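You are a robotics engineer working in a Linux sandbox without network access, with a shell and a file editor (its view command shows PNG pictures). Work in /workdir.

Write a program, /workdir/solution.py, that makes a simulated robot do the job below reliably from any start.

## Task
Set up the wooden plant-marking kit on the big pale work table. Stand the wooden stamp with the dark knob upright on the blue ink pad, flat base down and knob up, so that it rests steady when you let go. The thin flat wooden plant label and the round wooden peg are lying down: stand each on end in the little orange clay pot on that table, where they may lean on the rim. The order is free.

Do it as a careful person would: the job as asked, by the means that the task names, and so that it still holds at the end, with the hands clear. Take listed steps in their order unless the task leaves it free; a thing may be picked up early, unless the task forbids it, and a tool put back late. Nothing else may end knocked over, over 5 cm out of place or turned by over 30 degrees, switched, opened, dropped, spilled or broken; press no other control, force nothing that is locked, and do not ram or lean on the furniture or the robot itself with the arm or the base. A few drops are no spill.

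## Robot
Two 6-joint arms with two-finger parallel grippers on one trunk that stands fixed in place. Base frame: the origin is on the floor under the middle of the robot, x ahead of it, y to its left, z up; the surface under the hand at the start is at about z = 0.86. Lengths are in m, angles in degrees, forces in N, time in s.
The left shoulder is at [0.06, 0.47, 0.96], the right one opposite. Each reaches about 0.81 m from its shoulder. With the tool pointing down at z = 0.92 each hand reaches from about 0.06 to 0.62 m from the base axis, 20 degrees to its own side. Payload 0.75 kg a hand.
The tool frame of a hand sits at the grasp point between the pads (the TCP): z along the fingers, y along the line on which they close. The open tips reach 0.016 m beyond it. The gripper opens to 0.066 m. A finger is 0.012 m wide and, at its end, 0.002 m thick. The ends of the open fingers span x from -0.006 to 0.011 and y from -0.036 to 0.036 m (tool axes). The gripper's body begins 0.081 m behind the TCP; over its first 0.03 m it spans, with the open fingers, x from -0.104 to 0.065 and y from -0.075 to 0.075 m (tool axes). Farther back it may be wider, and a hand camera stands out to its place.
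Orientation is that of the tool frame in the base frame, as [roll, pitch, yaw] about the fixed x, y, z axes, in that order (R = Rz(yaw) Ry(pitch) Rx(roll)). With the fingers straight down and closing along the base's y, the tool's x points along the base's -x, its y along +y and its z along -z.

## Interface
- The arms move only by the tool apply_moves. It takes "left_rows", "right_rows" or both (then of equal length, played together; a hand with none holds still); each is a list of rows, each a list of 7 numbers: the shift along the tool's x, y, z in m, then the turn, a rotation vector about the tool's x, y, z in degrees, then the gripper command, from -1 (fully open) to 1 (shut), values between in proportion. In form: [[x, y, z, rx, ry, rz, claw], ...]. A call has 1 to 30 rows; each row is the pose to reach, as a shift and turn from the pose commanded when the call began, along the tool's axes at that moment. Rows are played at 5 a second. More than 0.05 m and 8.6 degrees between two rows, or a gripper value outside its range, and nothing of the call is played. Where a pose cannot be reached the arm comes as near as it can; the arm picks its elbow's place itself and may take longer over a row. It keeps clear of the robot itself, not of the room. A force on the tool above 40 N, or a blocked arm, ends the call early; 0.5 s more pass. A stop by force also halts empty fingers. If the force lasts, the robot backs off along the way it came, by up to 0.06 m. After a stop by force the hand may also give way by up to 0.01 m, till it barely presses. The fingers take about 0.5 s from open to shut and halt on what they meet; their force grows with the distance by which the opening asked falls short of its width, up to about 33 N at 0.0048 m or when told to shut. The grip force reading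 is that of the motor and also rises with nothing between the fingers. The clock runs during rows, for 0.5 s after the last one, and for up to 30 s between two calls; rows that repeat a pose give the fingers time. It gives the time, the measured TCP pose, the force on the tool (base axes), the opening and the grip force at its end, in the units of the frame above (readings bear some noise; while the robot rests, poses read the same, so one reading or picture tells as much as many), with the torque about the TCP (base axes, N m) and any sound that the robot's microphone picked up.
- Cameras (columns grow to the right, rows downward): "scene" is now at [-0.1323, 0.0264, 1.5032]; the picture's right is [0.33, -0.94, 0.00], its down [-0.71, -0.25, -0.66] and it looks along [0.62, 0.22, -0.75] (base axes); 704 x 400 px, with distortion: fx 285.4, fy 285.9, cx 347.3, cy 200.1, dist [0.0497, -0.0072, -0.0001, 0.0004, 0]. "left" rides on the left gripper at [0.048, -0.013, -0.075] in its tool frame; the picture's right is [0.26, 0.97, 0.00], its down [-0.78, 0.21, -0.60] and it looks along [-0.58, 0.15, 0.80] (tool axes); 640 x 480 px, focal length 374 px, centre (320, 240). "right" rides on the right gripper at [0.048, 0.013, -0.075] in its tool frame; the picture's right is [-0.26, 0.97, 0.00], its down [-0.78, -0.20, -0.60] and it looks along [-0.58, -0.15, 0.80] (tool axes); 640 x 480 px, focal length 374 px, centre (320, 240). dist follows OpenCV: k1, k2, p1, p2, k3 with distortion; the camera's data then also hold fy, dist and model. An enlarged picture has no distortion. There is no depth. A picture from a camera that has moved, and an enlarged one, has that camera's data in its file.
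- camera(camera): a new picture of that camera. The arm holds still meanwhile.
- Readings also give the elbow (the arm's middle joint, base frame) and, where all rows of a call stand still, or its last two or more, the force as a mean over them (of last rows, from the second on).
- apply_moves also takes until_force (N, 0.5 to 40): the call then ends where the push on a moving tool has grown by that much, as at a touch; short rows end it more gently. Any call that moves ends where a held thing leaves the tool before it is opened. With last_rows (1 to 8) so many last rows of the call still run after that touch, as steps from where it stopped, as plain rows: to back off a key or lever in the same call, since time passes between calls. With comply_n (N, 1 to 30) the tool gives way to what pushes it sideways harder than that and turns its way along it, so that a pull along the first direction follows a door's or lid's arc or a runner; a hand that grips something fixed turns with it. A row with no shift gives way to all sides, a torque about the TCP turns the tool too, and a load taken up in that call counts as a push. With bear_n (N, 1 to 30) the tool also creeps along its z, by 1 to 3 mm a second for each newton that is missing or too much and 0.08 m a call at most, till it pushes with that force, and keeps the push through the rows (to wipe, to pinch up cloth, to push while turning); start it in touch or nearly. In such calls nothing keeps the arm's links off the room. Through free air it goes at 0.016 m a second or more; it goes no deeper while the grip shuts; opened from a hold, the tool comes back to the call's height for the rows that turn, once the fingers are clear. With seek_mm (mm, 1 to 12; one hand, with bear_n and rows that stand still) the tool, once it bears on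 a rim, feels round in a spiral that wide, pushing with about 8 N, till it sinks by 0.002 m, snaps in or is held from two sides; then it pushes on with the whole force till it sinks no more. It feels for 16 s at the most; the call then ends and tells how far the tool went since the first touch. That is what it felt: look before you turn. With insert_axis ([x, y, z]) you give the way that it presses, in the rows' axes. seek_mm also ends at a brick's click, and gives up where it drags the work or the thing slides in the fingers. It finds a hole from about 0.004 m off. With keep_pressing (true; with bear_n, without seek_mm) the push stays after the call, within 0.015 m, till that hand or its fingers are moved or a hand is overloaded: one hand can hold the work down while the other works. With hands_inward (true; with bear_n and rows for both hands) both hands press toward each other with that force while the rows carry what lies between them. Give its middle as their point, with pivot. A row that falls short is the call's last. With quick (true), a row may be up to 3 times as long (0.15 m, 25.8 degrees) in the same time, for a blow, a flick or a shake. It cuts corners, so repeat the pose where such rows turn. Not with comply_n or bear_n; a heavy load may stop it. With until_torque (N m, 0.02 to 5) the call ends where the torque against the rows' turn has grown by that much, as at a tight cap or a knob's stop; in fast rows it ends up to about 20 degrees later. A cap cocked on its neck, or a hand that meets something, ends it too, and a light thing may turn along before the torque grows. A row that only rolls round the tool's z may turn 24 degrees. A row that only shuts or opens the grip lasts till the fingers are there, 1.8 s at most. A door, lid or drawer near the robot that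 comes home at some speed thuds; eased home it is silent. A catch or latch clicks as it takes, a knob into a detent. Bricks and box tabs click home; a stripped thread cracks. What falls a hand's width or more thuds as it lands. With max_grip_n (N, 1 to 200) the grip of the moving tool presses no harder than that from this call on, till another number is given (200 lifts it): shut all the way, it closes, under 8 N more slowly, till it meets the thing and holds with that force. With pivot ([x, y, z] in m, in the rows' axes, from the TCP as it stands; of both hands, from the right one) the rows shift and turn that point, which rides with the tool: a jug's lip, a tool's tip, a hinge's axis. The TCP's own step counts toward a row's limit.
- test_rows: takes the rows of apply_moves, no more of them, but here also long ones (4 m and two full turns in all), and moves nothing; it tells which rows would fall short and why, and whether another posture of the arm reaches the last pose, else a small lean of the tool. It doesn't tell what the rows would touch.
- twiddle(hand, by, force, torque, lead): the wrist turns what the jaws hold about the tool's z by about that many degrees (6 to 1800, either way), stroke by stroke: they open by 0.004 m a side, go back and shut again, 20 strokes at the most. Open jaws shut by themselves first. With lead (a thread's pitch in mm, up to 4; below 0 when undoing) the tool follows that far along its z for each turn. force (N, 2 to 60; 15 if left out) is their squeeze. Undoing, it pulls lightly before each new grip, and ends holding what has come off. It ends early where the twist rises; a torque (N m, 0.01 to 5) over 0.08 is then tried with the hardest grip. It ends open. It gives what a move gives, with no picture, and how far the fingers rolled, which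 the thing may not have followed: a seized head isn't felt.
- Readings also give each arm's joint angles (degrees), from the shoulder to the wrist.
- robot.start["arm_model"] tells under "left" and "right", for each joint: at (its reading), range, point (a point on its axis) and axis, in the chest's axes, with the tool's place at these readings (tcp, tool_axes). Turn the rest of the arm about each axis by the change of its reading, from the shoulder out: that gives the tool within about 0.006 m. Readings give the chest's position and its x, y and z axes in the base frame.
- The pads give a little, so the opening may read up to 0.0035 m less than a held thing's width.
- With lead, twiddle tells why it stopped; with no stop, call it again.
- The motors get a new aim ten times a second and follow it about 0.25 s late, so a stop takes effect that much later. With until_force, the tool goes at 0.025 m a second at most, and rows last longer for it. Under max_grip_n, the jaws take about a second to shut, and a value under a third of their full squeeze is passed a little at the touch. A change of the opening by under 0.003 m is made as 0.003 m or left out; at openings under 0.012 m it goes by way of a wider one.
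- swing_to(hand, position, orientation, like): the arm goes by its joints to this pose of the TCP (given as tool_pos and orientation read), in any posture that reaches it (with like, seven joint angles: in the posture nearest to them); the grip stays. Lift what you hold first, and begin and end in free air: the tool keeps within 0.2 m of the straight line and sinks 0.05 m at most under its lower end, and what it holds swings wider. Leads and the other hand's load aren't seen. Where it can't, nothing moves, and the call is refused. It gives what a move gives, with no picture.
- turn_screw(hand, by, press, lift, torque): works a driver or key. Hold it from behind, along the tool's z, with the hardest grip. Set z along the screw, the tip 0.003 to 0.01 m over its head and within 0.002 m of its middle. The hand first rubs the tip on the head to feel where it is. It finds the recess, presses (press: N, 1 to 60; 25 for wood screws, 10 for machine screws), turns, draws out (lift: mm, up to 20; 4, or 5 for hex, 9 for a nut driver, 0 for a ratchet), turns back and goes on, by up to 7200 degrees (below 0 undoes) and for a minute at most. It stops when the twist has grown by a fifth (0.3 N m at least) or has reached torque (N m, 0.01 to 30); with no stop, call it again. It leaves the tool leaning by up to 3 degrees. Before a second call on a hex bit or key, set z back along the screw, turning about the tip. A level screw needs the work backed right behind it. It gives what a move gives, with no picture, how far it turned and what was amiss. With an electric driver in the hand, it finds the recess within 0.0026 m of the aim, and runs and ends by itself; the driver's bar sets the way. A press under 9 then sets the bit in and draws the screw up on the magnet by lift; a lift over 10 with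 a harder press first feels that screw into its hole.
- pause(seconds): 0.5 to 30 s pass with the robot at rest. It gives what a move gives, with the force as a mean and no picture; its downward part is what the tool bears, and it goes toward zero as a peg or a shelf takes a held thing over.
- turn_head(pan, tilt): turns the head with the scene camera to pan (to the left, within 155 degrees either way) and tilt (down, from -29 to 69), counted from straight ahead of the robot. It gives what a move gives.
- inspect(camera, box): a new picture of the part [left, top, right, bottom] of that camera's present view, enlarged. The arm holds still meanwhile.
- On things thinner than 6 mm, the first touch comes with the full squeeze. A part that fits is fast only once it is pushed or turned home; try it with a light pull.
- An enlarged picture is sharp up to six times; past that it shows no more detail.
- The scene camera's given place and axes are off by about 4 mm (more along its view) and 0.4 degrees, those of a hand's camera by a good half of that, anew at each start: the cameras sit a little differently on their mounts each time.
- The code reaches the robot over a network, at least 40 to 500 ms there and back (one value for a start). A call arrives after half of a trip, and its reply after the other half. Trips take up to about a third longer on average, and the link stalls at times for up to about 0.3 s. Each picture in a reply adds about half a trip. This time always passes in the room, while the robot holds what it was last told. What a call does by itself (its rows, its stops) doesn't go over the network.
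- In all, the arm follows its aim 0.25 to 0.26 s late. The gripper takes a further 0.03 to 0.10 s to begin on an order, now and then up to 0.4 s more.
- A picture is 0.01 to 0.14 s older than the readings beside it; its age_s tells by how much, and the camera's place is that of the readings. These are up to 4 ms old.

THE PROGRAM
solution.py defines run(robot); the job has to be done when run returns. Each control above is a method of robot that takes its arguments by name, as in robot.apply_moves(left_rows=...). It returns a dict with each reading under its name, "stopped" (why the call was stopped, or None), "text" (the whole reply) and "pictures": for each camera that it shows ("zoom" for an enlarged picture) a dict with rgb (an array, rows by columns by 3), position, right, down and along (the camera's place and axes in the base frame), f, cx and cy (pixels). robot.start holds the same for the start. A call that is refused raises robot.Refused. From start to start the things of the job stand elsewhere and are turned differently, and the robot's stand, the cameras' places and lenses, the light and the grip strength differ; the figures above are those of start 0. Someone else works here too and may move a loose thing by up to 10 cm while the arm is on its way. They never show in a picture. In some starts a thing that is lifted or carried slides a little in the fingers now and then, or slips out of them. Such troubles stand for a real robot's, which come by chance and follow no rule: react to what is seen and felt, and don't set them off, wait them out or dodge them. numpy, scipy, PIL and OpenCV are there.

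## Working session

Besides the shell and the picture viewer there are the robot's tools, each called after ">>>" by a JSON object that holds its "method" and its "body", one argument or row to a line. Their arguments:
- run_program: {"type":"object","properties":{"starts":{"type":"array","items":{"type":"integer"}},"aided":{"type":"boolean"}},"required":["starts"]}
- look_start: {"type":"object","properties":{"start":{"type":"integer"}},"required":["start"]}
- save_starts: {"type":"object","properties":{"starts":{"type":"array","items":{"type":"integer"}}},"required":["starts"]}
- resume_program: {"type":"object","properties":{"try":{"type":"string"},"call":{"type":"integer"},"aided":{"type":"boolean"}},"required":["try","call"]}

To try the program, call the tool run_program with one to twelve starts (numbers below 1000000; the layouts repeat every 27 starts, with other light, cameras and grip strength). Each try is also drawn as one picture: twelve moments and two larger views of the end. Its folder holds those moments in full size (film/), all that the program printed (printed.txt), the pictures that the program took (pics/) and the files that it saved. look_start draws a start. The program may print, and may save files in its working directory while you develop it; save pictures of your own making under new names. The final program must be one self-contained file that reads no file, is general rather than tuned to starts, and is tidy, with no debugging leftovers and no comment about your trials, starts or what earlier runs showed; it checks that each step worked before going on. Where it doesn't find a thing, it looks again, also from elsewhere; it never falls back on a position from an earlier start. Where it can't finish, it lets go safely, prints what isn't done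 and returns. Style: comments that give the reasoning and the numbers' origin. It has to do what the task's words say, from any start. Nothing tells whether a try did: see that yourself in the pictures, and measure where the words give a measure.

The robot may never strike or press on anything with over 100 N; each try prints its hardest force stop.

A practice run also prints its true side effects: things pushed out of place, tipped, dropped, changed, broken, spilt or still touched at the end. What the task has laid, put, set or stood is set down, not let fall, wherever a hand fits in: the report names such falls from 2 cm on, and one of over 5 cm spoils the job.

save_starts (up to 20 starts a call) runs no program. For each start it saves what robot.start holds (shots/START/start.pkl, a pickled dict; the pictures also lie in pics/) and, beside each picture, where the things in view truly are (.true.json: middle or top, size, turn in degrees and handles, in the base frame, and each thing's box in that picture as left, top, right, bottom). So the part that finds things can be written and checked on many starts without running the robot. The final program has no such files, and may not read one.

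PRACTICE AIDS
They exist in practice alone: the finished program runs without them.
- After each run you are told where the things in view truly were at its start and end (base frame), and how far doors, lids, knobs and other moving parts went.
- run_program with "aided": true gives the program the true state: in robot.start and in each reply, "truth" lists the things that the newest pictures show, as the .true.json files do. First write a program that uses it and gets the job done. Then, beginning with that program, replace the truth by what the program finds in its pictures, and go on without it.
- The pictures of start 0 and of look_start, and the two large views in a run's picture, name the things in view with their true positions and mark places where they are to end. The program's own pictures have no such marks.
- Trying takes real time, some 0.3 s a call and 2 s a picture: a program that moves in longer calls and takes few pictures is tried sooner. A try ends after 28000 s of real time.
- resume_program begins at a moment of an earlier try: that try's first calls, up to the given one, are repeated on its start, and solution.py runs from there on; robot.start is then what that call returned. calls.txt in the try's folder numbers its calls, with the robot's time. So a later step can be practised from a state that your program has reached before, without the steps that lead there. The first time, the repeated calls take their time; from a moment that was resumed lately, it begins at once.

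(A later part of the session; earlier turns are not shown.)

View /workdir/v/a.png

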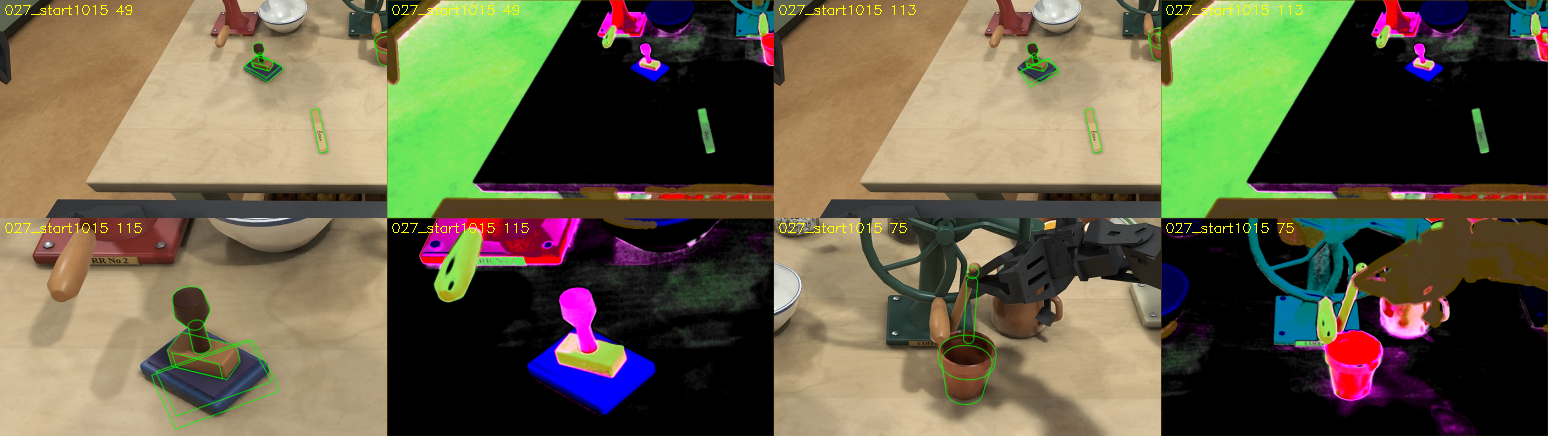

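```bash
cd /workdir && wc -l src/*.py && cat src/d_see.py
```

```text
  217 src/a_geom.py
  240 src/b_arm.py
  270 src/c_plan.py
  400 src/d_see.py
  539 src/e_job.py
 1666 total

# ---------------------------------------------------------------------------------- seeing

# The stretch of table that the arms can reach, as (x, y) corners, and a map's cell on it.
AREA_LOW, AREA_HIGH, CELL = np.array([0.17, -0.62]), np.array([0.80, 0.68]), 0.002
AREA_X, AREA_Y = np.meshgrid(*(np.arange(a, b, CELL) for a, b in zip(AREA_LOW, AREA_HIGH)),
                             indexing="ij")
FOUND = 0.45  # least contrast of a thing against its surroundings; a clear view gives 0.7 to 1
FAINT = 0.36  # enough for a thing that is expected at that very place

Match = namedtuple("Match", "contrast seen offset")


def area_points(height):
    return np.stack([AREA_X, AREA_Y, np.full_like(AREA_X, TABLE + height)], -1)


def disc(radius):
    return cv2.getStructuringElement(cv2.MORPH_ELLIPSE, (2 * int(radius) + 1,) * 2)


def fill_hull(mask, pixels, value=1):
    hull = cv2.convexHull(np.clip(pixels, -3000, 3000).astype(np.float32))
    cv2.fillConvexPoly(mask, np.round(hull * 8).astype(np.int32), value, shift=3)


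def is_in(stick, pot):
    """Whether the stick's lower end is inside the pot and its upper end out of it."""
    low, high = sorted([stick.at(0), stick.at(HEIGHT[stick.kind])], key=lambda end: end[Z])
    return norm((low - pot.at(0))[:2]) < POT_MOUTH_RADIUS and low[Z] < TABLE + HEIGHT["pot"] < high[Z]


def lying(kind, point, heading):
    """A stick flat on the table with its middle over the point."""
    half_thickness = {"peg": 0.007, "label": 0.002}[kind]
    return Thing(kind, shift(*point[:2], TABLE + half_thickness) @ turn(Z, heading) @ turn(Y, 90)
                 @ shift(z=-HEIGHT[kind] / 2))


def merit(find):
    """Ranks pairs of a thing and its match: clear and wholly in view is best."""
    thing, match = find
    fallen = thing.kind == "stamp" and not thing.standing  # unlikely, and it fits many outlines
    return match.contrast * np.sqrt(match.seen) - 0.08 * fallen


class Picture:
    """A picture with its camera, sorted into the colours of the kit."""

    def __init__(self, shot, correction=np.eye(4)):
        self.camera = correction @ camera_pose(shot)
        self.focal = np.array([shot["f"], shot.get("fy", shot["f"])])
        self.centre = np.array([shot["cx"], shot["cy"]]) - 0.5
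        self.bend = (0, 0) if shot.get("dist") is None else shot["dist"][:2]
        self.size = np.array(shot["rgb"].shape[1::-1])
        self.sort_colours(shot["rgb"])

    def sort_colours(self, rgb):
        """Colours are log ratios to green, less those of the table top: that takes out the
        light, the camera's cast and the shadows. Each ramp runs from about the table's value
        to the thing's own, so that its outline lies near one half."""
        red, light, blue = np.moveaxis(np.log(cv2.GaussianBlur(np.float32(rgb), (0, 0), 1) + 4), -1, 0)
        red, blue = red - light, blue - light
        pixels = self.project(area_points(0)[:-50:2, ::2])
        u, v = np.int32(pixels[self.shows(pixels)]).T
        if len(u) < 100:
            u, v = grid(np.arange(0, self.size[0], 8), np.arange(0, self.size[1], 8))
        table = np.abs(light[v, u] - np.percentile(light[v, u], 80)) < 0.3
        unclipped = table & (rgb[v, u, 0] <= max(248, np.percentile(rgb[v, u, 0][table], 5)))
        red = red - np.median(red[v, u][unclipped])
        blue = blue - np.median(blue[v, u][table])
        self.light = light = light - np.median(light[v, u][table])
        self.colours = {
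            "blue": ramp(blue, 0.05, 0.55),
            "clay": ramp(red, 0.1, 0.42) * ramp(blue, 0.12, 0.02),
            "wood": ramp(red - blue, 0.06, 0.28) * ramp(red, 0.42, 0.28) * ramp(light, -1.3, -0.9),
            "varnish": ramp(red - blue, 0.06, 0.18) * ramp(red, 0.42, 0.28) * ramp(light, -1.3, -0.9),
            "pale": ramp(blue, -0.02, -0.09) * ramp(red, 0.32, 0.18),
            "knob": (ramp(light, -0.35, -0.75) * ramp(red, 0.0, 0.1) * ramp(red, 0.55, 0.4)
                     * ramp(blue, -0.22, -0.12) * ramp(blue, 0.35, 0.2)),
            "green": ramp(red, -0.15, -0.33) * ramp(blue, 0.4, 0.25) * ramp(light, -0.3, -0.6),
            "red": ramp(red, 0.2, 0.45) * ramp(blue, -0.05, 0.08),
            "table": ramp(np.abs(light), 0.5, 0.3),
        }
        # The arms are dark grey and reach in from the picture's edge; what they hide is unknown.
        dark = (light < -1) | (blue > 0.12) & (light < -0.3)
        grey = np.uint8((np.abs(red + 0.08) < 0.15) & (blue < 0.4) & dark)
        blobs = number_blobs(cv2.dilate(cv2.morphologyEx(grey, cv2.MORPH_OPEN, disc(3)), disc(4)))[0]
        at_edge = np.r_[blobs[0], blobs[-1], blobs[:, 0], blobs[:, -1]]
        self.free = np.uint8(~np.isin(blobs, at_edge[at_edge > 0]))
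        self.free[[0, -1]] = self.free[:, [0, -1]] = 0

    def project(self, points):
        """Pixels of points; those behind the camera land far outside the picture."""
        local = (points - place(self.camera)) @ self.camera[:3, :3]
        flat = local[..., :2] / np.maximum(local[..., 2:], 0.01)
        square = np.minimum((flat ** 2).sum(-1, keepdims=True), 3)
        bent = flat * (1 + self.bend[0] * square + self.bend[1] * square ** 2)
        return np.where(local[..., 2:] > 0.01, bent * self.focal + self.centre, -1e4)

    def shows(self, pixels):
        return ((pixels > 0) & (pixels < self.size - 1)).all(-1)

    def depth(self, point):
        return (point - place(self.camera)) @ self.camera[:3, Z]

    def scale(self, point):
        """Pixels to a metre at that point."""
        return self.focal[0] / max(self.depth(point), 0.03)

    def along_ray(self, point, height):
        """The point at that height over the table which is seen at the same pixel."""
        eye = place(self.camera)
        return eye + (point - eye) * (TABLE + height - eye[Z]) / (point[Z] - eye[Z])

    def rates(self, points, pivot):
        """How the pixels of points move with each part of a twist about the pivot."""
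        small = 1e-5
        moved = carry(np.array([twisted(small * unit, pivot) for unit in np.eye(6)]), points)
        return np.moveaxis(self.project(moved) - self.project(points), 0, -1) / small

    def visible(self, thing, others):
        """The pixels in which this thing would not be hidden by an arm or by the others."""
        hidden = np.zeros_like(self.free)
        for other in others:
            holds_it = other.kind == "pot" and thing.kind in STICKS and is_in(thing, other)
            nearer = norm(other.middle - place(self.camera)) < norm(thing.middle - place(self.camera))
            nearer |= other.kind in STICKS and other.standing  # too close to the other to tell
            if other.kind == thing.kind or not (holds_it or nearer) or self.depth(other.middle) < 0.05:
                continue
            if other.kind == "pad" and thing.kind != "pot":
                continue  # too flat to hide anything, and the stamp may stand on it
            mask = np.zeros_like(hidden)
            for part in other.parts():
                fill_hull(mask, self.project(part.points))
            if holds_it:
                mouth = lathed("", (POT_MOUTH_RADIUS, HEIGHT["pot"])).points
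                fill_hull(mask, self.project(carry(other.pose, mouth)), 0)
            hidden |= mask
        return np.float32(self.free & ~cv2.dilate(hidden, disc(2)))

    def match(self, thing, visible, reach=0):
        """How much more the thing's outline holds of its colours than a ring round it does,
        at the best offset within so many pixels, and what share of it is in view there."""
        eye = place(self.camera)
        parts = sorted(thing.parts(), key=lambda part: norm(part.points.mean(0) - eye))[::-1]
        outlines = [self.project(part.points) for part in parts]
        ring = int(np.clip(0.005 * self.scale(thing.middle), 3, 12))
        corners = np.clip(np.vstack(outlines), -200, self.size + 200)
        low = np.floor(corners.min(0)) - ring - 1
        size = np.int32(np.ceil(corners.max(0)) + ring + 2 - low)
        if (low + size < 0).any() or (low > self.size).any():
            return Match(0, 0, np.zeros(2))
        colours = sorted({part.colour for part in parts} - {None})
        stencil = np.zeros(size[::-1], np.uint8)
        for part, outline in zip(parts, outlines):
            fill_hull(stencil, outline - low, 1 + (colours + [None]).index(part.colour))

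        def window(image):
            return cv2.getRectSubPix(image, tuple(size + 2 * reach), tuple(low + (size - 1) / 2))

        def total(image, mask):
            if reach:
                return cv2.matchTemplate(image, np.float32(mask), cv2.TM_CCORR)
            return image[mask].sum().reshape(1, 1)

        def mean(image, mask):  # the 8 pixels keep a mere sliver from counting
            return total(image * free, mask) / (total(free, mask) + 8)

        free, maps = window(visible), [window(self.colours[colour]) for colour in colours]
        body = stencil > 0
        # A colour counts as far as its part is in view; the stamp's knob double, because its
        # varnished base may gleam like the table.
        patches = [stencil == k + 1 for k in range(len(colours))]
        shares = [total(free, patch) / (patch.sum() + 1) for patch in patches]
        weights = [(1 + (colour == "knob")) * ramp(share, 0, 0.3) + 1e-3
                   for colour, share in zip(colours, shares)]
        inside = np.average(list(map(mean, maps, patches)), 0, weights)
        around = mean(np.max(maps, 0), (cv2.dilate(np.uint8(body), disc(ring)) > 0) & ~body)
        seen = np.maximum(total(free, body), 0) / max(body.sum(), 1)
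        contrast = (inside - around) * ramp(seen, 0.05, 0.3)
        v, u = np.unravel_index(contrast.argmax(), contrast.shape)
        return Match(contrast[v, u], seen[reach, reach], np.array([u, v]) - reach)

    def edges(self, thing, visible, reach):
        """Points on the thing's outline, their outward normals in the picture, and how far
        along those the outline is really found."""
        # The sticker matters only where it faces the camera, and has no outline of its own.
        facing = (place(self.camera) - thing.middle) @ thing.pose[:3, Y] < -0.02
        parts = [part for part in thing.parts() if part.colour or facing]
        pixels = [self.project(part.points) for part in parts]
        hulls = [cv2.convexHull(np.float32(p), returnPoints=False)[:, 0] for p in pixels]
        sides = [np.roll(p[hull], -1, 0) - p[hull] for p, hull in zip(pixels, hulls)]
        outward = [side[:, ::-1] * [1, -1] / (norm(side)[:, None] + 1e-9) for side in sides]
        points, normals = [], []
        for k, part in enumerate(parts):
            run = np.r_[0, np.cumsum(norm(sides[k]))]
            stops = np.arange(2, min(run[-1], 3000), 4)
            corners = part.points[np.r_[hulls[k], hulls[k][0]]]
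            found = np.column_stack([np.interp(stops, run, c) for c in corners.T])
            keep = self.shows(self.project(found)) & bool(part.colour)
            for j in set(range(len(parts))) - {k}:  # where parts overlap there is no outline
                beyond = ((self.project(found)[:, None] - pixels[j][hulls[j]]) * outward[j]).sum(-1)
                keep &= beyond.max(1, initial=-1) > 1
            points.append(found[keep])
            normals.append(outward[k][np.searchsorted(run, stops) - 1][keep])
        points, normals = np.vstack(points), np.vstack(normals)
        steps = np.arange(-reach, reach + 0.1, 0.5)
        probes = (self.project(points)[:, None] + steps[:, None] * normals[:, None]).T[::-1]
        colour = np.max([map_coordinates(self.colours[c], probes, order=1)
                         for c in {part.colour for part in parts} - {None}], 0)
        # The outline is where the best unbroken stretch of the thing's colour ends.
        sums = np.cumsum(colour - 0.5, 0)
        end = (sums - np.minimum.accumulate(sums)).argmax(0)
        good = (end > 0) & (end < len(steps) - 1) & map_coordinates(visible, probes, order=0).all(0)
        return points[good], normals[good], steps[end[good]] + 0.25

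    def align(self, things, plays, others, pivot, doubt, twist, reach):
        """The twist of the things about the pivot that lays their outlines on the picture.

        doubt is its covariance beforehand; plays tell how far each thing may be off by itself.
        Returns the twist, and the information and the pull that the picture gives for it.
        """
        masks = [self.visible(thing, others) for thing in things]
        information, pull = np.zeros((6, 6)), np.zeros(6)
        for reach in np.geomspace(max(reach, 4), 4, 6):
            # The wider passes still count a little, in case a narrower one loses an edge.
            information, pull = information / 5, pull / 5
            for thing, play, mask in zip(things, plays, masks):
                thing = thing.moved(twisted(twist, pivot))
                points, normals, miss = self.edges(thing, mask, round(reach))
                rows = np.einsum("ni,nij->nj", normals, self.rates(points, pivot))
                # Neighbouring points err together, so each counts as good to 2.5 pixels only.
                weight = 1 / (1 + (3 * miss / reach) ** 2) / 2.5 ** 2
                # Blur makes an outline grow or shrink; that and the play are solved out.
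                slack = np.c_[np.ones(len(miss)), normals * play * self.scale(thing.middle)]
                both = np.c_[slack, rows, miss + rows @ twist]
                sums = both.T @ (both * weight[:, None])
                explained = sums[3:, :3] @ np.linalg.solve(sums[:3, :3] + np.eye(3), sums[:3, 3:])
                sums = sums[3:, 3:] - explained
                information, pull = information + sums[:6, :6], pull + sums[:6, 6]
            twist = doubt @ np.linalg.solve(np.eye(6) + information @ doubt, pull)
        return twist, information, pull

    def slide(self, stick, visible):
        """How far a lying stick has to be moved along itself to end where its colour ends.
        Its outline tells that badly when one end is hidden."""
        length = HEIGHT[stick.kind]
        across, along = np.meshgrid(np.linspace(-0.008, 0.008, 7), np.arange(-0.1, length + 0.1, 0.001))
        probes = self.project(carry(stick.pose, np.stack([0 * along, across, along], -1))).T[::-1]
        in_view = map_coordinates(visible, probes, order=0).all(0)
        # In a hand's shadow the peg's ball turns as red as the clay.
        names = ("wood", "clay") if stick.kind == "peg" else ("pale",)
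        colour = sum(map_coordinates(self.colours[name], probes, order=1) for name in names).clip(0, 1)
        along, colour = along[:, 0], np.sort(colour, 0)[-2]
        inside = in_view & (along > 0) & (along < length)
        if inside.sum() < 20:
            return 0.0
        # A hand's shadow has up to half of the stick's colour; the peg's neck leaves a gap.
        strong = colour > max(0.7 * np.percentile(colour[inside], 75), 0.35)
        runs = number_blobs(binary_closing(in_view & strong, np.ones(12)))[0]
        if np.count_nonzero(runs[inside]) < 20:
            return 0.0
        longest = 1 + np.bincount(runs[inside])[1:].argmax()
        first, last = np.flatnonzero(runs == longest)[[0, -1]]
        most, least = along[first], along[last] - length
        ends = [most] * bool(in_view[first - 3]) + [least] * bool(in_view[last + 3])
        if least - most > 0.012 or (len(ends) == 2 and most - least > 0.012):
            return 0.0  # that stretch is not the stick's length, so it tells nothing
        slide = np.mean(ends) if ends else np.clip(0, least, most)
        here, there = (self.match(stick.moved(shift(*stick.pose[:3, Z] * by)), visible).contrast
                       for by in (0, slide))
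        return slide if there > here - 0.01 else 0.0

    def refine(self, thing, others, reach, doubt=None, pivot=None):
        """The thing where this picture shows it within reach, and how well it matches there.
        Unless a covariance tells otherwise, it may only have slid and turned on the table."""
        on_table = doubt is None
        if on_table:
            doubt, pivot = np.diag([0, 0, 0.15, 0.02, 0.02, 0]) ** 2, thing.middle
        visible, scale = self.visible(thing, others), self.scale(thing.middle)
        match = self.match(thing, visible, int(min(reach * scale, 100)))
        if match.contrast < FOUND / 2:
            return thing, match
        rows = self.rates(thing.middle[None], pivot)[0]
        twist = doubt @ rows.T @ np.linalg.solve(rows @ doubt @ rows.T + np.eye(2), match.offset)
        if on_table and thing.kind in STICKS:
            twist[3:] += thing.pose[:3, Z] * self.slide(thing.moved(twisted(twist, pivot)), visible)
        twist = self.align([thing], [0], others, pivot, doubt, twist, 0.007 * scale)[0]
        thing = thing.moved(twisted(twist, pivot))
        return thing, self.match(thing, visible)

    def best(self, guesses, others):
        """The guess that matches best, and its match."""
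        visible = self.visible(guesses[0], others)
        return max(((guess, self.match(guess, visible)) for guess in guesses),
                   key=lambda pair: pair[1].contrast)

    def from_above(self, colour, height):
        """A colour as a map of the table, true to scale for what is at that height."""
        pixels = np.float32(self.project(area_points(height)))
        return cv2.remap(self.colours[colour] * self.free, pixels, None, cv2.INTER_LINEAR)

    def spots(self, colour, height, length, width, limits):
        """Up to three places with x within the limits, as point and heading, where a patch of
        this colour and size stands out. With no width the patch is a disc."""
        view = self.from_above(colour, height)
        # The floor is as yellow as the wood; whatever is much wider than the patch is dropped.
        view = cv2.morphologyEx(view, cv2.MORPH_TOPHAT, disc((width or length) / CELL + 4))
        x, y = np.meshgrid(*[np.arange(-36, 37) * CELL] * 2, indexing="ij")
        headings = np.arange(0, 180, 7.5) if width else [0]
        answers = []
        for heading in headings:
            c, s = np.cos(np.radians(heading)), np.sin(np.radians(heading))
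            out = np.maximum(np.abs(c * x + s * y) - length / 2, np.abs(c * y - s * x) - width / 2)
            out = out if width else np.hypot(x, y) - length / 2
            body, ring = out < 0, (out > 0.002) & (out < 0.009)
            answers.append(cv2.filter2D(view, -1, body / body.sum() - ring / ring.sum()))
        answer = np.max(answers, 0) * (AREA_X > limits[0]) * (AREA_X < limits[1])
        for _ in range(3):
            i, j = np.unravel_index(answer.argmax(), answer.shape)
            if answer[i, j] < 0.15:
                return
            yield area_points(height)[i, j], headings[np.argmax([a[i, j] for a in answers])]
            answer[np.hypot(AREA_X - AREA_X[i, j], AREA_Y - AREA_Y[i, j]) < length / 2] = 0

    def search(self, kind, others, limits):
        """The places on the table where this kind of thing shows, each with its match."""
        colour, height, length, width = {  # the most telling patch of each of the SHAPES
            "pad": ("blue", 0.013, 0.085, 0.056), "pot": ("clay", 0.068, 0.074, 0),
            "stamp": ("knob", 0.062, 0.028, 0), "peg": ("wood", 0.007, 0.1, 0.014),
            "label": ("pale", 0.003, 0.12, 0.018)}[kind]
        for point, heading in self.spots(colour, height, length, width, limits):
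            if kind == "stamp":
                guesses = [self.best([self.onto_pad(guess, others) for guess in way], others)[0]
                           for way in self.stamp_guesses(point)]
            elif kind in STICKS:  # they are alike in colour, so both are tried on each spot
                guesses = [lying(stick, point, heading) for stick in STICKS]
            else:
                guesses = [Thing(kind, shift(*point[:2], TABLE) @ turn(Z, heading))]
            thing, match = max((self.refine(guess, others, 0.008) for guess in guesses), key=merit)
            # Any wooden edge looks somewhat like a stick, so a stick has to be clearer.
            least = 0.6 if kind in STICKS else FOUND
            if thing.kind == kind and match.contrast > least and thing.middle[X] > limits[0]:
                raised = self.onto_pad(thing, others)
                yield (thing if raised is thing else self.refine(raised, others, 0.002)[0]), match

    def points_into(self, stick, pot):
        """Whether a lying stick's line runs on into the pot's mouth in this picture. One that
        pokes out of the pot shows just so, only shorter by up to 50 mm."""
        line = [self.along_ray(stick.at(height), HEIGHT["pot"])
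                for height in np.arange(-0.05, HEIGHT[stick.kind] + 0.05, 0.005)]
        return norm((line - pot.at(0))[:, :2]).min() < POT_MOUTH_RADIUS

    def search_pot(self, kind, pot, others):
        """The best match for a stick that stands in the pot, upright or against the rim."""
        out, where, side = grid([0.004, 0.013], np.arange(0, 360, 60), np.arange(0, 360, 12))
        foot = out * np.exp(1j * np.radians(where))
        to_rim = 0.025 * np.exp(1j * np.radians(side)) - foot
        lean = np.degrees(np.arctan2(np.abs(to_rim), HEIGHT["pot"] - POT_FLOOR))
        feet = pot.pose @ shift(foot.real, foot.imag, POT_FLOOR)
        poses = np.concatenate([feet @ turn(Z, np.angle(to_rim, deg=True)) @ turn(Y, lean), feet[::30]])
        thing, _ = self.best([Thing(kind, pose) for pose in poses], others)
        rough = self.best([Thing(kind, thing.pose @ turn(Z, spin)) for spin in range(0, 180, 20)]
                          + [thing.reversed()], others)
        doubt = np.diag([0.05, 0.05, 0.05, 0.003, 0.003, 0.001]) ** 2
        return max(rough, self.refine(rough[0], others, 0.002, doubt, thing.at(0)), key=merit)

    def right_way_round(self, stick):
        """The stick with its top end, the peg's ball or the label's writing, told from its foot."""
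        ways = [stick, stick.reversed()]
        if stick.kind == "peg":
            # The neck behind the ball leaves a notch in each side of the outline.
            image = self.colours["wood"]
            y, z = grid([-0.0062, -0.0055, 0.0055, 0.0062], np.linspace(0.0838, 0.0868, 5))
        else:
            image = np.minimum(self.light - np.median(self.light), -0.25)  # dark ink
            y, z = grid(np.linspace(-0.005, 0.005, 8), np.linspace(0.065, 0.105, 40))
        marks = [self.project(carry(way.pose, np.c_[0 * y, y, z])) for way in ways]
        return ways[np.argmin([map_coordinates(image, m.T[::-1], order=1).mean() for m in marks])]

    def stamp_guesses(self, knob):
        """For each way that the stamp may stand or lie, its poses with the knob seen there."""
        spins = turn(Z, np.arange(0, 360, 15))
        # Fallen, it rests on the knob and on a long or a short side of its base.
        for height, way in ((0.06, np.eye(4)), (0.0138, turn(Y, 86) @ turn(Z, 90)),
                            (0.0138, turn(Y, 86) @ turn(Z, -90)), (0.0138, turn(Y, 106))):
            poses = shift(*self.along_ray(knob, height)) @ spins @ way @ shift(z=-0.06)
            yield [Thing("stamp", pose) for pose in poses]

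    def onto_pad(self, thing, others):
        """One view gives no height; but what would be inside the pad must be on top of it."""
        if thing.kind not in GOAL or thing.lowest > TABLE + HEIGHT["pad"] / 2:
            return thing
        spots = cover(thing)[:, :3] * [1, 1, 0] + [0, 0, TABLE + 0.005]
        tins = [other.solids()[0] for other in others if other.kind == "pad"]
        if any((tin.distance(spots) < 0).mean() > 0.3 for tin in tins):
            raised = self.along_ray(thing.middle, thing.middle[Z] - TABLE + HEIGHT["pad"])
            return thing.moved(shift(*raised - thing.middle))
        return thing
```

```bash
cd /workdir && sed -n 1,420p src/e_job.py
```

```text
# --------------------------------------------------------------------------------- the job

ROUNDS = 16  # three are needed when nothing is moved and nothing slips
# The two mills at the back, as the head camera shows them: the colour of each one's base plate,
# and the height of the crank handle that sticks out 0.12 m before the plate's front edge.
MILLS = (("green", 0.965), ("red", 0.925))
WHOLE = 0.75  # share of a thing in view from which on its place is beyond doubt


def same_place(a, b):
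    """Whether two sightings agree within 3 mm, whichever way round the thing was taken."""
    axis = Z if a.kind in STICKS else X
    aligned = a.kind == "pot" or abs(a.pose[:3, axis] @ b.pose[:3, axis]) > np.cos(np.radians(5))
    return aligned and norm(a.middle - b.middle) < 0.003


class Job:
    """What is known of the table, and the steps of the work."""

    def __init__(self, robot):
        self.robot = robot
        self.arms = [Arm(robot, "left"), Arm(robot, "right")]
        self.things = {}  # by kind, all that is known and not in a hand
        self.fixtures = []  # solids round the machines
        self.handles = []  # the mills' crank handles, which look like pegs
        self.front = self.back = None  # x of the table's edge, and of the nearest machines
        self.carried = set()  # kinds that have been in a hand, so may be anywhere
        self.potted = set()  # sticks that are more likely in the pot than behind it
        self.tries = {(arm.side, kind): 0 for arm in self.arms for kind in GOAL}
        self.overview = None

    def others(self, *kinds):
        return [thing for kind, thing in self.things.items() if kind not in kinds]

    def solids(self, *kinds):
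        """Everything to keep clear of, save the things of these kinds."""
        return self.fixtures + [solid for thing in self.others(*kinds) for solid in thing.solids()]

    # The head camera.

    def enlarge(self, points, border):
        """An enlarged picture of the part of the view that holds these points."""
        pixels = self.overview.project(np.array(points))
        border = border * self.overview.scale(np.mean(points, 0))
        box = np.clip([pixels.min(0) - border, pixels.max(0) + border], 0, self.overview.size)
        reply = self.robot.inspect(camera="scene", box=[int(edge) for edge in box.ravel()])
        return Picture(reply["pictures"]["zoom"])

    def close_up(self, *things):
        return self.enlarge([thing.at(height) for thing in things
                             for height in (0, HEIGHT[thing.kind])], 0.06)

    def tiles(self):
        """The whole work area in two pictures that overlap by more than the label's length."""
        return [self.enlarge([(x, y, TABLE) for x in (AREA_LOW[X], AREA_HIGH[X]) for y in ys], 0.01)
                for ys in ((AREA_LOW[Y], 0.11), (-0.05, AREA_HIGH[Y]))]

    def find_bounds(self, tiles):
        """Find the table's front edge, and fence off the row of machines along its back."""
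        def from_above(colour, height):
            return np.max([tile.from_above(colour, height) for tile in tiles], 0)

        # The table's front face looks like a label, so nothing is looked for before the edge.
        bright = from_above("table", 0)[:, np.abs(AREA_Y[0]) < 0.4].mean(1) > 0.7
        self.front = AREA_X[bright.argmax(), 0]
        x, y = np.meshgrid(*[np.arange(-36, 37) * CELL] * 2, indexing="ij")
        # The front strip of a base plate, 0.11 m wide, with bare table before and beside it.
        plate = (x >= 0) & (x < 0.024) & (np.abs(y) < 0.055)
        bare = (x > -0.024) & (x < 0.024) & (np.abs(y) < 0.07) & ~plate
        stencil = plate / plate.sum() - bare / bare.sum()
        fronts, fixtures, self.handles = [], [], []
        for colour, height in MILLS:
            answer = cv2.filter2D(from_above(colour, 0.006), -1, stencil)
            if answer.max() < 0.25:  # half of what a plate gives with the wheel before it
                raise Setback(f"the {colour} mill is not in sight")
            fronts.append(area_points(0).reshape(-1, 3)[answer.argmax()])
            # A plate may be half hidden, so its handle is then measured by itself.
            handle = Thing("handle", shift(*fronts[-1][:2] - [0.12, 0], height) @ turn(Y, 90))
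            doubt = np.diag([0, 0, 0, 0.01, 0.02, 0]) ** 2
            found, match = self.close_up(handle).refine(handle, [], 0.035, doubt, handle.middle)
            radius, handle = (0.017, found) if match.contrast > FOUND else (0.03, handle)
            self.handles.append(handle)
            low, high = (-radius, -radius, -0.005), (radius, radius, 0.12)
            fixtures.append(Solid(handle.pose, low, high, True))
        # Wheel and cranks hang 0.032 m before the plates; further right, a press stands 0.06 m out.
        # All are taken 5 mm larger than they are: better to brush the kit than a machine.
        self.back, right = np.mean(fronts, 0)[X] - 0.037, fronts[0][Y] - 0.2
        self.fixtures = fixtures + [Solid(shift(), (self.back, right, TABLE + 0.045), (2, 2, 2)),
                                    Solid(shift(), (self.back + 0.03, right, 0), (2, 2, 2)),
                                    Solid(shift(), (self.back - 0.03, -2, 0), (2, right, 2))]

    def search(self, kind, pictures, strict=False):
        """The best find of a thing on the table in any of the pictures, or None.
        If strict, it must be well in view, and not be mistakable for a stick in the pot."""
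        others, limits = self.others(kind) + self.handles, (self.front, self.back + 0.025)
        pot = kind in self.potted and self.things.get("pot")
        finds = [(thing, match) for picture in pictures
                 for thing, match in picture.search(kind, others, limits)
                 if not (strict and (match.seen < WHOLE or pot and picture.points_into(thing, pot)))]
        return max(finds, key=merit, default=None)

    def find(self, kind, tiles, strict=False):
        """Look for one thing on the table, then measure it in a close-up. None if not found."""
        find, known = self.search(kind, tiles, strict), self.things.get(kind)
        if find and known and kind not in self.carried and same_place(find[0], known):
            return known
        # In a shadow it may be too faint for the tiles, so its last place gets a close-up then.
        if not find and (not known or kind in STICKS and known.standing):
            return None
        picture = self.close_up(find[0] if find else known)
        thing = (self.search(kind, [picture], strict) or find or [None])[0]
        return picture.right_way_round(thing) if thing and kind in STICKS else thing

    def find_in_pot(self, kinds, picture=None):
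        """Find these sticks in the pot, the clearest first, since it may hide the other."""
        while kinds := [kind for kind in kinds if kind not in self.things]:
            picture = picture or self.close_up(Thing("label", self.things["pot"].pose))
            thing, match = max((picture.search_pot(kind, self.things["pot"], self.others())
                                for kind in kinds), key=lambda find: find[1].contrast)
            if match.contrast < FAINT:
                return
            self.things[thing.kind] = thing
            self.potted.add(thing.kind)

    def survey(self):
        """Find all five things anew, with a hand camera where the head camera fails."""
        tiles = self.tiles()
        if not self.fixtures:
            self.find_bounds(tiles)
        last = dict(self.things)
        for kind in KIT:
            self.things[kind] = self.find(kind, tiles, strict=kind in STICKS)
            if self.things[kind] is None:
                del self.things[kind]
        if "pot" in self.things:
            self.find_in_pot(sorted(self.potted))
        for kind in (kind for kind in KIT if kind not in self.things):
            glimpse = self.find(kind, tiles)
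            if glimpse and kind not in self.carried:
                self.things[kind] = glimpse
            else:
                self.scout(kind, glimpse or last.get(kind))

    # The hand cameras.

    def look(self, arm, target=None):
        """Match the arm to the known things that its camera shows.

        Returns the picture and the kinds that were seen in their places. The target counts
        most, so that what error remains lies elsewhere.
        """
        shot = self.robot.camera(camera=arm.side)["pictures"][arm.side]
        picture = Picture(shot, arm.pose @ np.linalg.inv(arm.read_pose))
        others = self.others() + ([arm.held.moved(arm.pose)] if arm.held else [])
        rows, pivot = arm.sensitivity(arm.joints), place(arm.pose)
        doubt = rows @ arm.doubt @ rows.T
        sights = []
        for thing in sorted(self.others(), key=lambda thing: thing.kind != target):
            if picture.depth(thing.middle) < 0.05 or (thing.kind in STICKS and thing.standing):
                continue  # behind the camera, or in the pot, where its pose is known but roughly
            rates = picture.rates(thing.middle[None], pivot)[0]
            spread = np.sqrt(np.linalg.eigvalsh(rates @ doubt @ rates.T).max())
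            match = picture.match(thing, picture.visible(thing, others), int(min(3 * spread + 6, 100)))
            if match.contrast > FAINT:
                noise = 3 + picture.scale(thing.middle) * (0.002 + 0.02 * (1 - match.seen))
                sights.append((thing, rates / noise, match.offset / noise))
        # One error of the hand has to explain all offsets; a moved thing will not fit in.
        for count in range(len(sights), 0, -1):
            for chosen in combinations(sights, count):
                things, rates, offsets = zip(*chosen)
                rates, offsets = np.vstack(rates), np.concatenate(offsets)
                weighed = np.linalg.solve(rates @ doubt @ rates.T + np.eye(2 * count), offsets)
                if offsets @ weighed > 10 + 4 * count:  # chi-square at 99.9 per cent
                    continue
                plays = [0.0005 if thing.kind == target else 0.0015 for thing in things]
                reach = 0.007 * max(picture.scale(thing.middle) for thing in things)
                twist, information, pull = picture.align(
                    things, plays, others, pivot, doubt, doubt @ rates.T @ weighed, reach)
                motion = twisted(twist, pivot)
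                if all(picture.match(thing.moved(motion), picture.visible(thing, others)).contrast
                       > FAINT for thing in things):
                    # The things seem to have moved by the opposite of the hand's error.
                    noise = np.linalg.inv(information + np.eye(6) * 1e-3)
                    believed = arm.pose
                    arm.learn(rows, -noise @ pull, noise)
                    picture.camera = arm.pose @ np.linalg.inv(believed) @ picture.camera
                    return picture, {thing.kind for thing in things}
        return picture, set()

    def viewpoint(self, arm, point, near):
        """Joints, close to the given ones, for a view of the point and of many known things."""
        rng = np.random.default_rng(sum(self.tries.values()))
        heading, tilt, roll, back = rng.uniform([0, 0, -180, 0.13], [360, 45, 180, 0.2], (6000, 4)).T
        # That puts the point a little above the gap between the fingertips in the picture.
        poses = shift(*point) @ pointing(heading, tilt) @ turn(Z, roll) @ shift(0.2 * back, 0, -back)
        cost = np.abs(arm.joints_for(poses) - near).max(-1) / 40
        marks = np.array([point] + [thing.middle for thing in self.others()])
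        camera = poses @ arm.mount
        local = carry(np.linalg.inv(camera), marks)
        framed = (np.abs(local[..., :2]) < local[..., 2:] * [0.7, 0.5]).all(-1)
        finger = FINGER_BALLS + [0, OPEN / 2, 0, 0.003]
        fingers = np.vstack([finger, finger * [1, -1, 1, 1]])
        framed &= in_view(place(camera), marks, carry(poses, fingers[:, :3]), fingers[:, 3])
        cost += np.where(framed[:, 0], -0.6 * framed.sum(-1), np.inf)
        # Before its first look the hand may be a good centimetre off, so it keeps well away.
        lower = [(poses, OPEN), (shift(0.015, 0, -0.03) @ poses, OPEN)]
        cost = rate(arm, lower, self.solids(), cost + 4)
        return arm.joints_for(poses[cheapest(cost, f"the {arm.side} hand gets no view of the place")])

    def scout(self, kind, last):
        """Search with a hand camera: where the thing last was, behind the pot, and all over."""
        points = [last.middle] if last else []
        if "pot" in self.things:
            points.append(self.overview.along_ray(self.things["pot"].at(HEIGHT["pot"]), 0))
        points += [np.array([x, y, TABLE]) for y in (0.35, 0.1, -0.1, -0.35) for x in (0.32, 0.52)]
        for point in points:
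            arm = self.arms[int(point[Y] < 0)]
            self.park([other for other in self.arms if other is not arm])
            try:
                route = plan_route(arm, self.viewpoint(arm, point, arm.joints), self.solids())
            except Setback:  # out of this arm's reach; the other points overlap it
                continue
            arm.follow(route)
            picture = self.look(arm)[0]
            if find := self.search(kind, [picture], strict=True):
                self.things[kind] = find[0]
            elif kind in STICKS and kind in self.carried and "pot" in self.things:
                self.find_in_pot([kind], picture)
            if kind in self.things:
                break
        self.park(self.arms)

    # Moving things.

    def travel(self, arm, joints, more_solids=()):
        arm.follow(plan_route(arm, joints, self.solids() + list(more_solids)))

    def park(self, arms, more_solids=()):
        """Take these arms out to the sides, open, where they hide nothing from the head camera."""
        for arm in arms:
            joints = arm.joints_for(shift(0.25, -0.55 * arm.sign, 1.16) @ pointing(0, 0))
            if np.abs(joints - arm.joints).max() > 10:
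                self.travel(arm, joints, more_solids)
            if arm.claw > -1:
                arm.grip(OPEN)

    def in_place(self, thing, picture, arm):
        """Whether the head camera shows the thing where it was. None if it is hidden."""
        others = self.others() + ([arm.held.moved(arm.pose)] if arm.held else [])
        found, match = picture.refine(thing, others, 0.01)
        if match.contrast > FOUND:
            return bool(norm(found.middle - thing.middle) < 0.006)
        return False if match.seen > 0.4 else None

    def confirm(self, arm, kind, by_hand=False):
        """See that the thing is still there, and return how far the grasp has to follow it.
        Unless by_hand, the head camera's word will do where the hand camera cannot tell."""
        thing = self.things[kind]
        picture, seen = self.look(arm, kind)
        slide = picture.slide(thing, picture.visible(thing, self.others())) if kind in STICKS else 0
        if kind in seen and abs(slide) < 0.025:
            # Under 6 mm is more likely the slant of the view than a misplaced end.
            motion = shift(*thing.pose[:3, Z] * slide * (abs(slide) > 0.006))
            self.things[kind] = thing.moved(motion)
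            return motion
        if not by_hand and self.in_place(thing, self.close_up(thing), arm):
            return shift()
        if by_hand and kind in STICKS:  # the head camera may have mistaken one that pokes out
            self.potted.add(kind)
        raise Setback(f"the {kind} is not where it was")

    def pick(self, arm, kind, grasp):
        """Close in on the thing, seeing at each of three stops that it is still there, and lift it."""
        thing = self.things[kind]
        self.travel(arm, self.viewpoint(arm, thing.middle, arm.joints_for(shift(z=HOVER) @ grasp)))
        # What was carried may rest on anything, and only a second camera tells its height.
        grasp = self.confirm(arm, kind, by_hand=kind in self.carried) @ grasp
        self.travel(arm, arm.joints_for(shift(z=HOVER) @ grasp))
        arm.grip(APPROACH[kind])
        grasp = self.confirm(arm, kind) @ grasp
        arm.settle(shift(z=0.02) @ grasp, 0.003)
        grasp = self.confirm(arm, kind) @ grasp
        if thing.standing:
            arm.settle(grasp)
        else:
            # The label is but 4 mm thick, so the fingertips feel for the table first.
            arm.settle(arm.above(grasp, 0.014))
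            if arm.lower(grasp, 0.012):
                too_high = place(arm.pose)[Z] - place(grasp)[Z]
                if abs(too_high) < 0.007:  # more is no error of the arm: the tips met something else
                    arm.learn(arm.sensitivity(arm.joints)[5:], [-too_high], np.eye(1) * 0.001 ** 2)
            else:  # this end juts out over an edge
                arm.settle(shift(z=-0.004) @ grasp)
        arm.grip(0)
        arm.held = in_hand(self.things.pop(kind), arm.pose)
        arm.rested = arm.held.moved(arm.pose)
        self.carried.add(kind)
        self.potted.discard(kind)
        self.check_hold(arm)
        arm.line(shift(z=HOVER) @ grasp, 0.008)
        self.check_hold(arm)

    def check_hold(self, arm):
        """The opening reads the thing's width, less up to 3.5 mm that the pads give."""
        kind = arm.held.kind
        if not WIDTH[kind] - 0.008 < arm.opening < WIDTH[kind] + 0.005:
            if arm.opening < 0.001:  # even the label held by its faces reads more
                arm.held = None
            raise Setback(f"the {kind} is not properly in the fingers")

    def see_hold(self, arm, picture):
        """The held thing in the tool frame as the picture shows it, or None if it is too hidden.
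        It may have slid in the fingers or swivelled about them."""
        tool = arm.pose
        axes = np.kron(np.eye(2), tool[:3, :3])
        # Besides, the arm is off by some millimetres in a new posture, and least so in height.
        doubt = (axes @ np.diag([0.025, 0.1, 0.025, 0.0035, 0.001, 0.0035]) ** 2 @ axes.T
                 + np.diag([0, 0, 0, 0.0045, 0.0035, 0.0015]) ** 2)
        swivels = np.arange(-75, 76, 15)
        finds = [picture.refine(arm.held.moved(tool @ turn(Y, swivel)), self.others(), 0.012,
                                doubt, place(tool)) for swivel in swivels]
        # A swivel is rare, so it has to fit better, and the wider the more.
        scores = np.array([match.contrast for _, match in finds]) - 0.04 * np.sqrt(np.abs(swivels) / 5)
        thing, match = finds[scores.argmax()]
        clear = scores.max() > FOUND and match.seen > 0.35
        return thing.moved(np.linalg.inv(tool)) if clear else None

    def site(self, kind, side_costs=np.zeros(len(SIDES))):
        return Site(self.things[GOAL[kind]], self.solids(kind, GOAL[kind]),
                    place(self.overview.camera), side_costs)

    def deliver(self, arm, side_costs):
        """Carry the held thing to its base and set it down."""
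        kind, just_seen, first_go = arm.held.kind, False, True
        for _ in range(7):  # one pass as a rule; each new look or plan takes another
            base = self.things[GOAL[kind]]
            cost, tool = plan_goal(arm, self.site(kind, side_costs))
            if cost > TOO_TIGHT:
                break
            planned = arm.held.moved(tool)
            self.travel(arm, arm.joints_for(lead_in(shift(z=LAST) @ tool, planned.pose, base)))
            self.check_hold(arm)
            seen_by_hand = base.kind in self.look(arm, base.kind)[1]
            picture = self.close_up(base, arm.held.moved(arm.pose))
            in_place = self.in_place(base, picture, arm)
            held = self.see_hold(arm, picture)
            arm.held = held or arm.held
            all_seen = held and (in_place or seen_by_hand)
            if in_place is not False and (all_seen or just_seen):
                now = arm.held.moved(tool)
                if norm(now.at(0) - planned.at(0)) > 0.015 or abs(now.lean - planned.lean) > 4:
                    continue  # it sits so differently in the fingers that the plan is void
                if self.set_down(arm, shift(*planned.at(0) - now.at(0)) @ tool, first_go):
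                    return
                # Something may be in the way on that side of the pot, so another is preferred.
                side = bearing(carry(np.linalg.inv(base.pose), planned.middle[None])[0])
                side_costs = side_costs + 4 * ramp(angle_between(SIDES, side), 70, 30)
                first_go = False
            self.look_from_aside(arm, base)
            just_seen = True
        raise Setback(f"the {kind} cannot be brought to the {GOAL[kind]}")

    def look_from_aside(self, arm, base):
        """Take the held thing to where the head camera sees both it and all round its base,
        and measure them anew."""
        x, y, spin = grid(*[np.arange(-0.24, 0.25, 0.04)] * 2, np.arange(-75, 76, 25))
        here, eye = place(arm.pose), place(self.overview.camera)
        poses = shift(x, y, 0.03) @ shift(*here) @ turn(Z, spin) @ shift(*-here) @ arm.pose
        joints = arm.joints_for(poses)
        # The base may have been moved by 0.1 m, so all that lies so far round it should show.
        around = carry(base.pose, lathed("", (0.13, 0), (0.06, 0.03), (0.03, 0.07)).points)
        cost = 10 * (~in_view(eye, around, *arm.balls(joints, arm.opening, arm.held))).mean(-1)
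        cost += 10 * (~in_view(eye, carry(poses, cover(arm.held)[:, :3]),
                               *arm.balls(joints, arm.opening))).mean(-1)
        cost += 4 * np.hypot(x, y) + np.abs(spin) / 100
        # Over the bare table it shows best, and would land well if it slipped out.
        cost += 10 * ramp(np.abs(place(poses)[:, X] - (self.front + self.back) / 2 + 0.03), 0.1, 0.2)
        cost = rate(arm, [(poses, arm.opening)], self.solids(), cost)
        self.travel(arm, joints[cheapest(cost, f"the {arm.side} hand cannot move aside")])
        self.check_hold(arm)
        found = self.find(base.kind, self.tiles(), strict=True)
        if found is None:
            raise Setback(f"the {base.kind} is not in sight")
        inside = {kind: self.things.pop(kind).moved(shift(*found.middle - base.middle))
                  for kind in STICKS if base.kind == "pot" and self.is_done(kind)}
        self.things[base.kind] = found
        self.find_in_pot(inside)
        self.things = inside | self.things
        arm.held = self.see_hold(arm, self.close_up(arm.held.moved(arm.pose))) or arm.held

    def set_down(self, arm, tool, first_go):
        """Lower the held thing and let go, unless at the last moment its base has gone or
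        it has swung aside, as a stick does that meets the rim. Tells whether it let go."""
        kind, over = arm.held.kind, arm.above(tool, LAST)
        base = self.things[GOAL[kind]]
        entry = lead_in(over, arm.held.moved(tool).pose, base)
        arm.settle(entry, 0.003)
        arm.settle(over, 0.0025)
        self.check_hold(arm)
        picture = self.close_up(base, arm.held.moved(arm.pose))
        swung = (self.see_hold(arm, picture) or arm.held).moved(arm.pose).lean > 30
        if not swung and self.in_place(base, picture, arm) is not False:
            # The stamp must stand before it is let go. A stick needs no push, which would only
            # swivel it: it stops at the pot's floor as reckoned, or sooner if it touches.
            arm.lower(tool, 0.008 if kind == "stamp" else 0.004)
            # Stopped higher than the height's doubt allows, it is on the other stick's foot.
            perched = (kind in STICKS and any(map(self.is_done, STICKS))
                       and place(arm.pose)[Z] > place(tool)[Z] + 0.006)
            if not (perched and first_go):
                self.let_go(arm)
                return True
        arm.line(entry)
        return False

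    def let_go(self, arm):
        """Open just enough, and draw back along the fingers so that they brush nothing."""
        thing, arm.held = arm.held.moved(arm.pose), None
        arm.grip(RELEASE[thing.kind])
        arm.line(arm.pose @ shift(z=-HOVER), 0.008)
```

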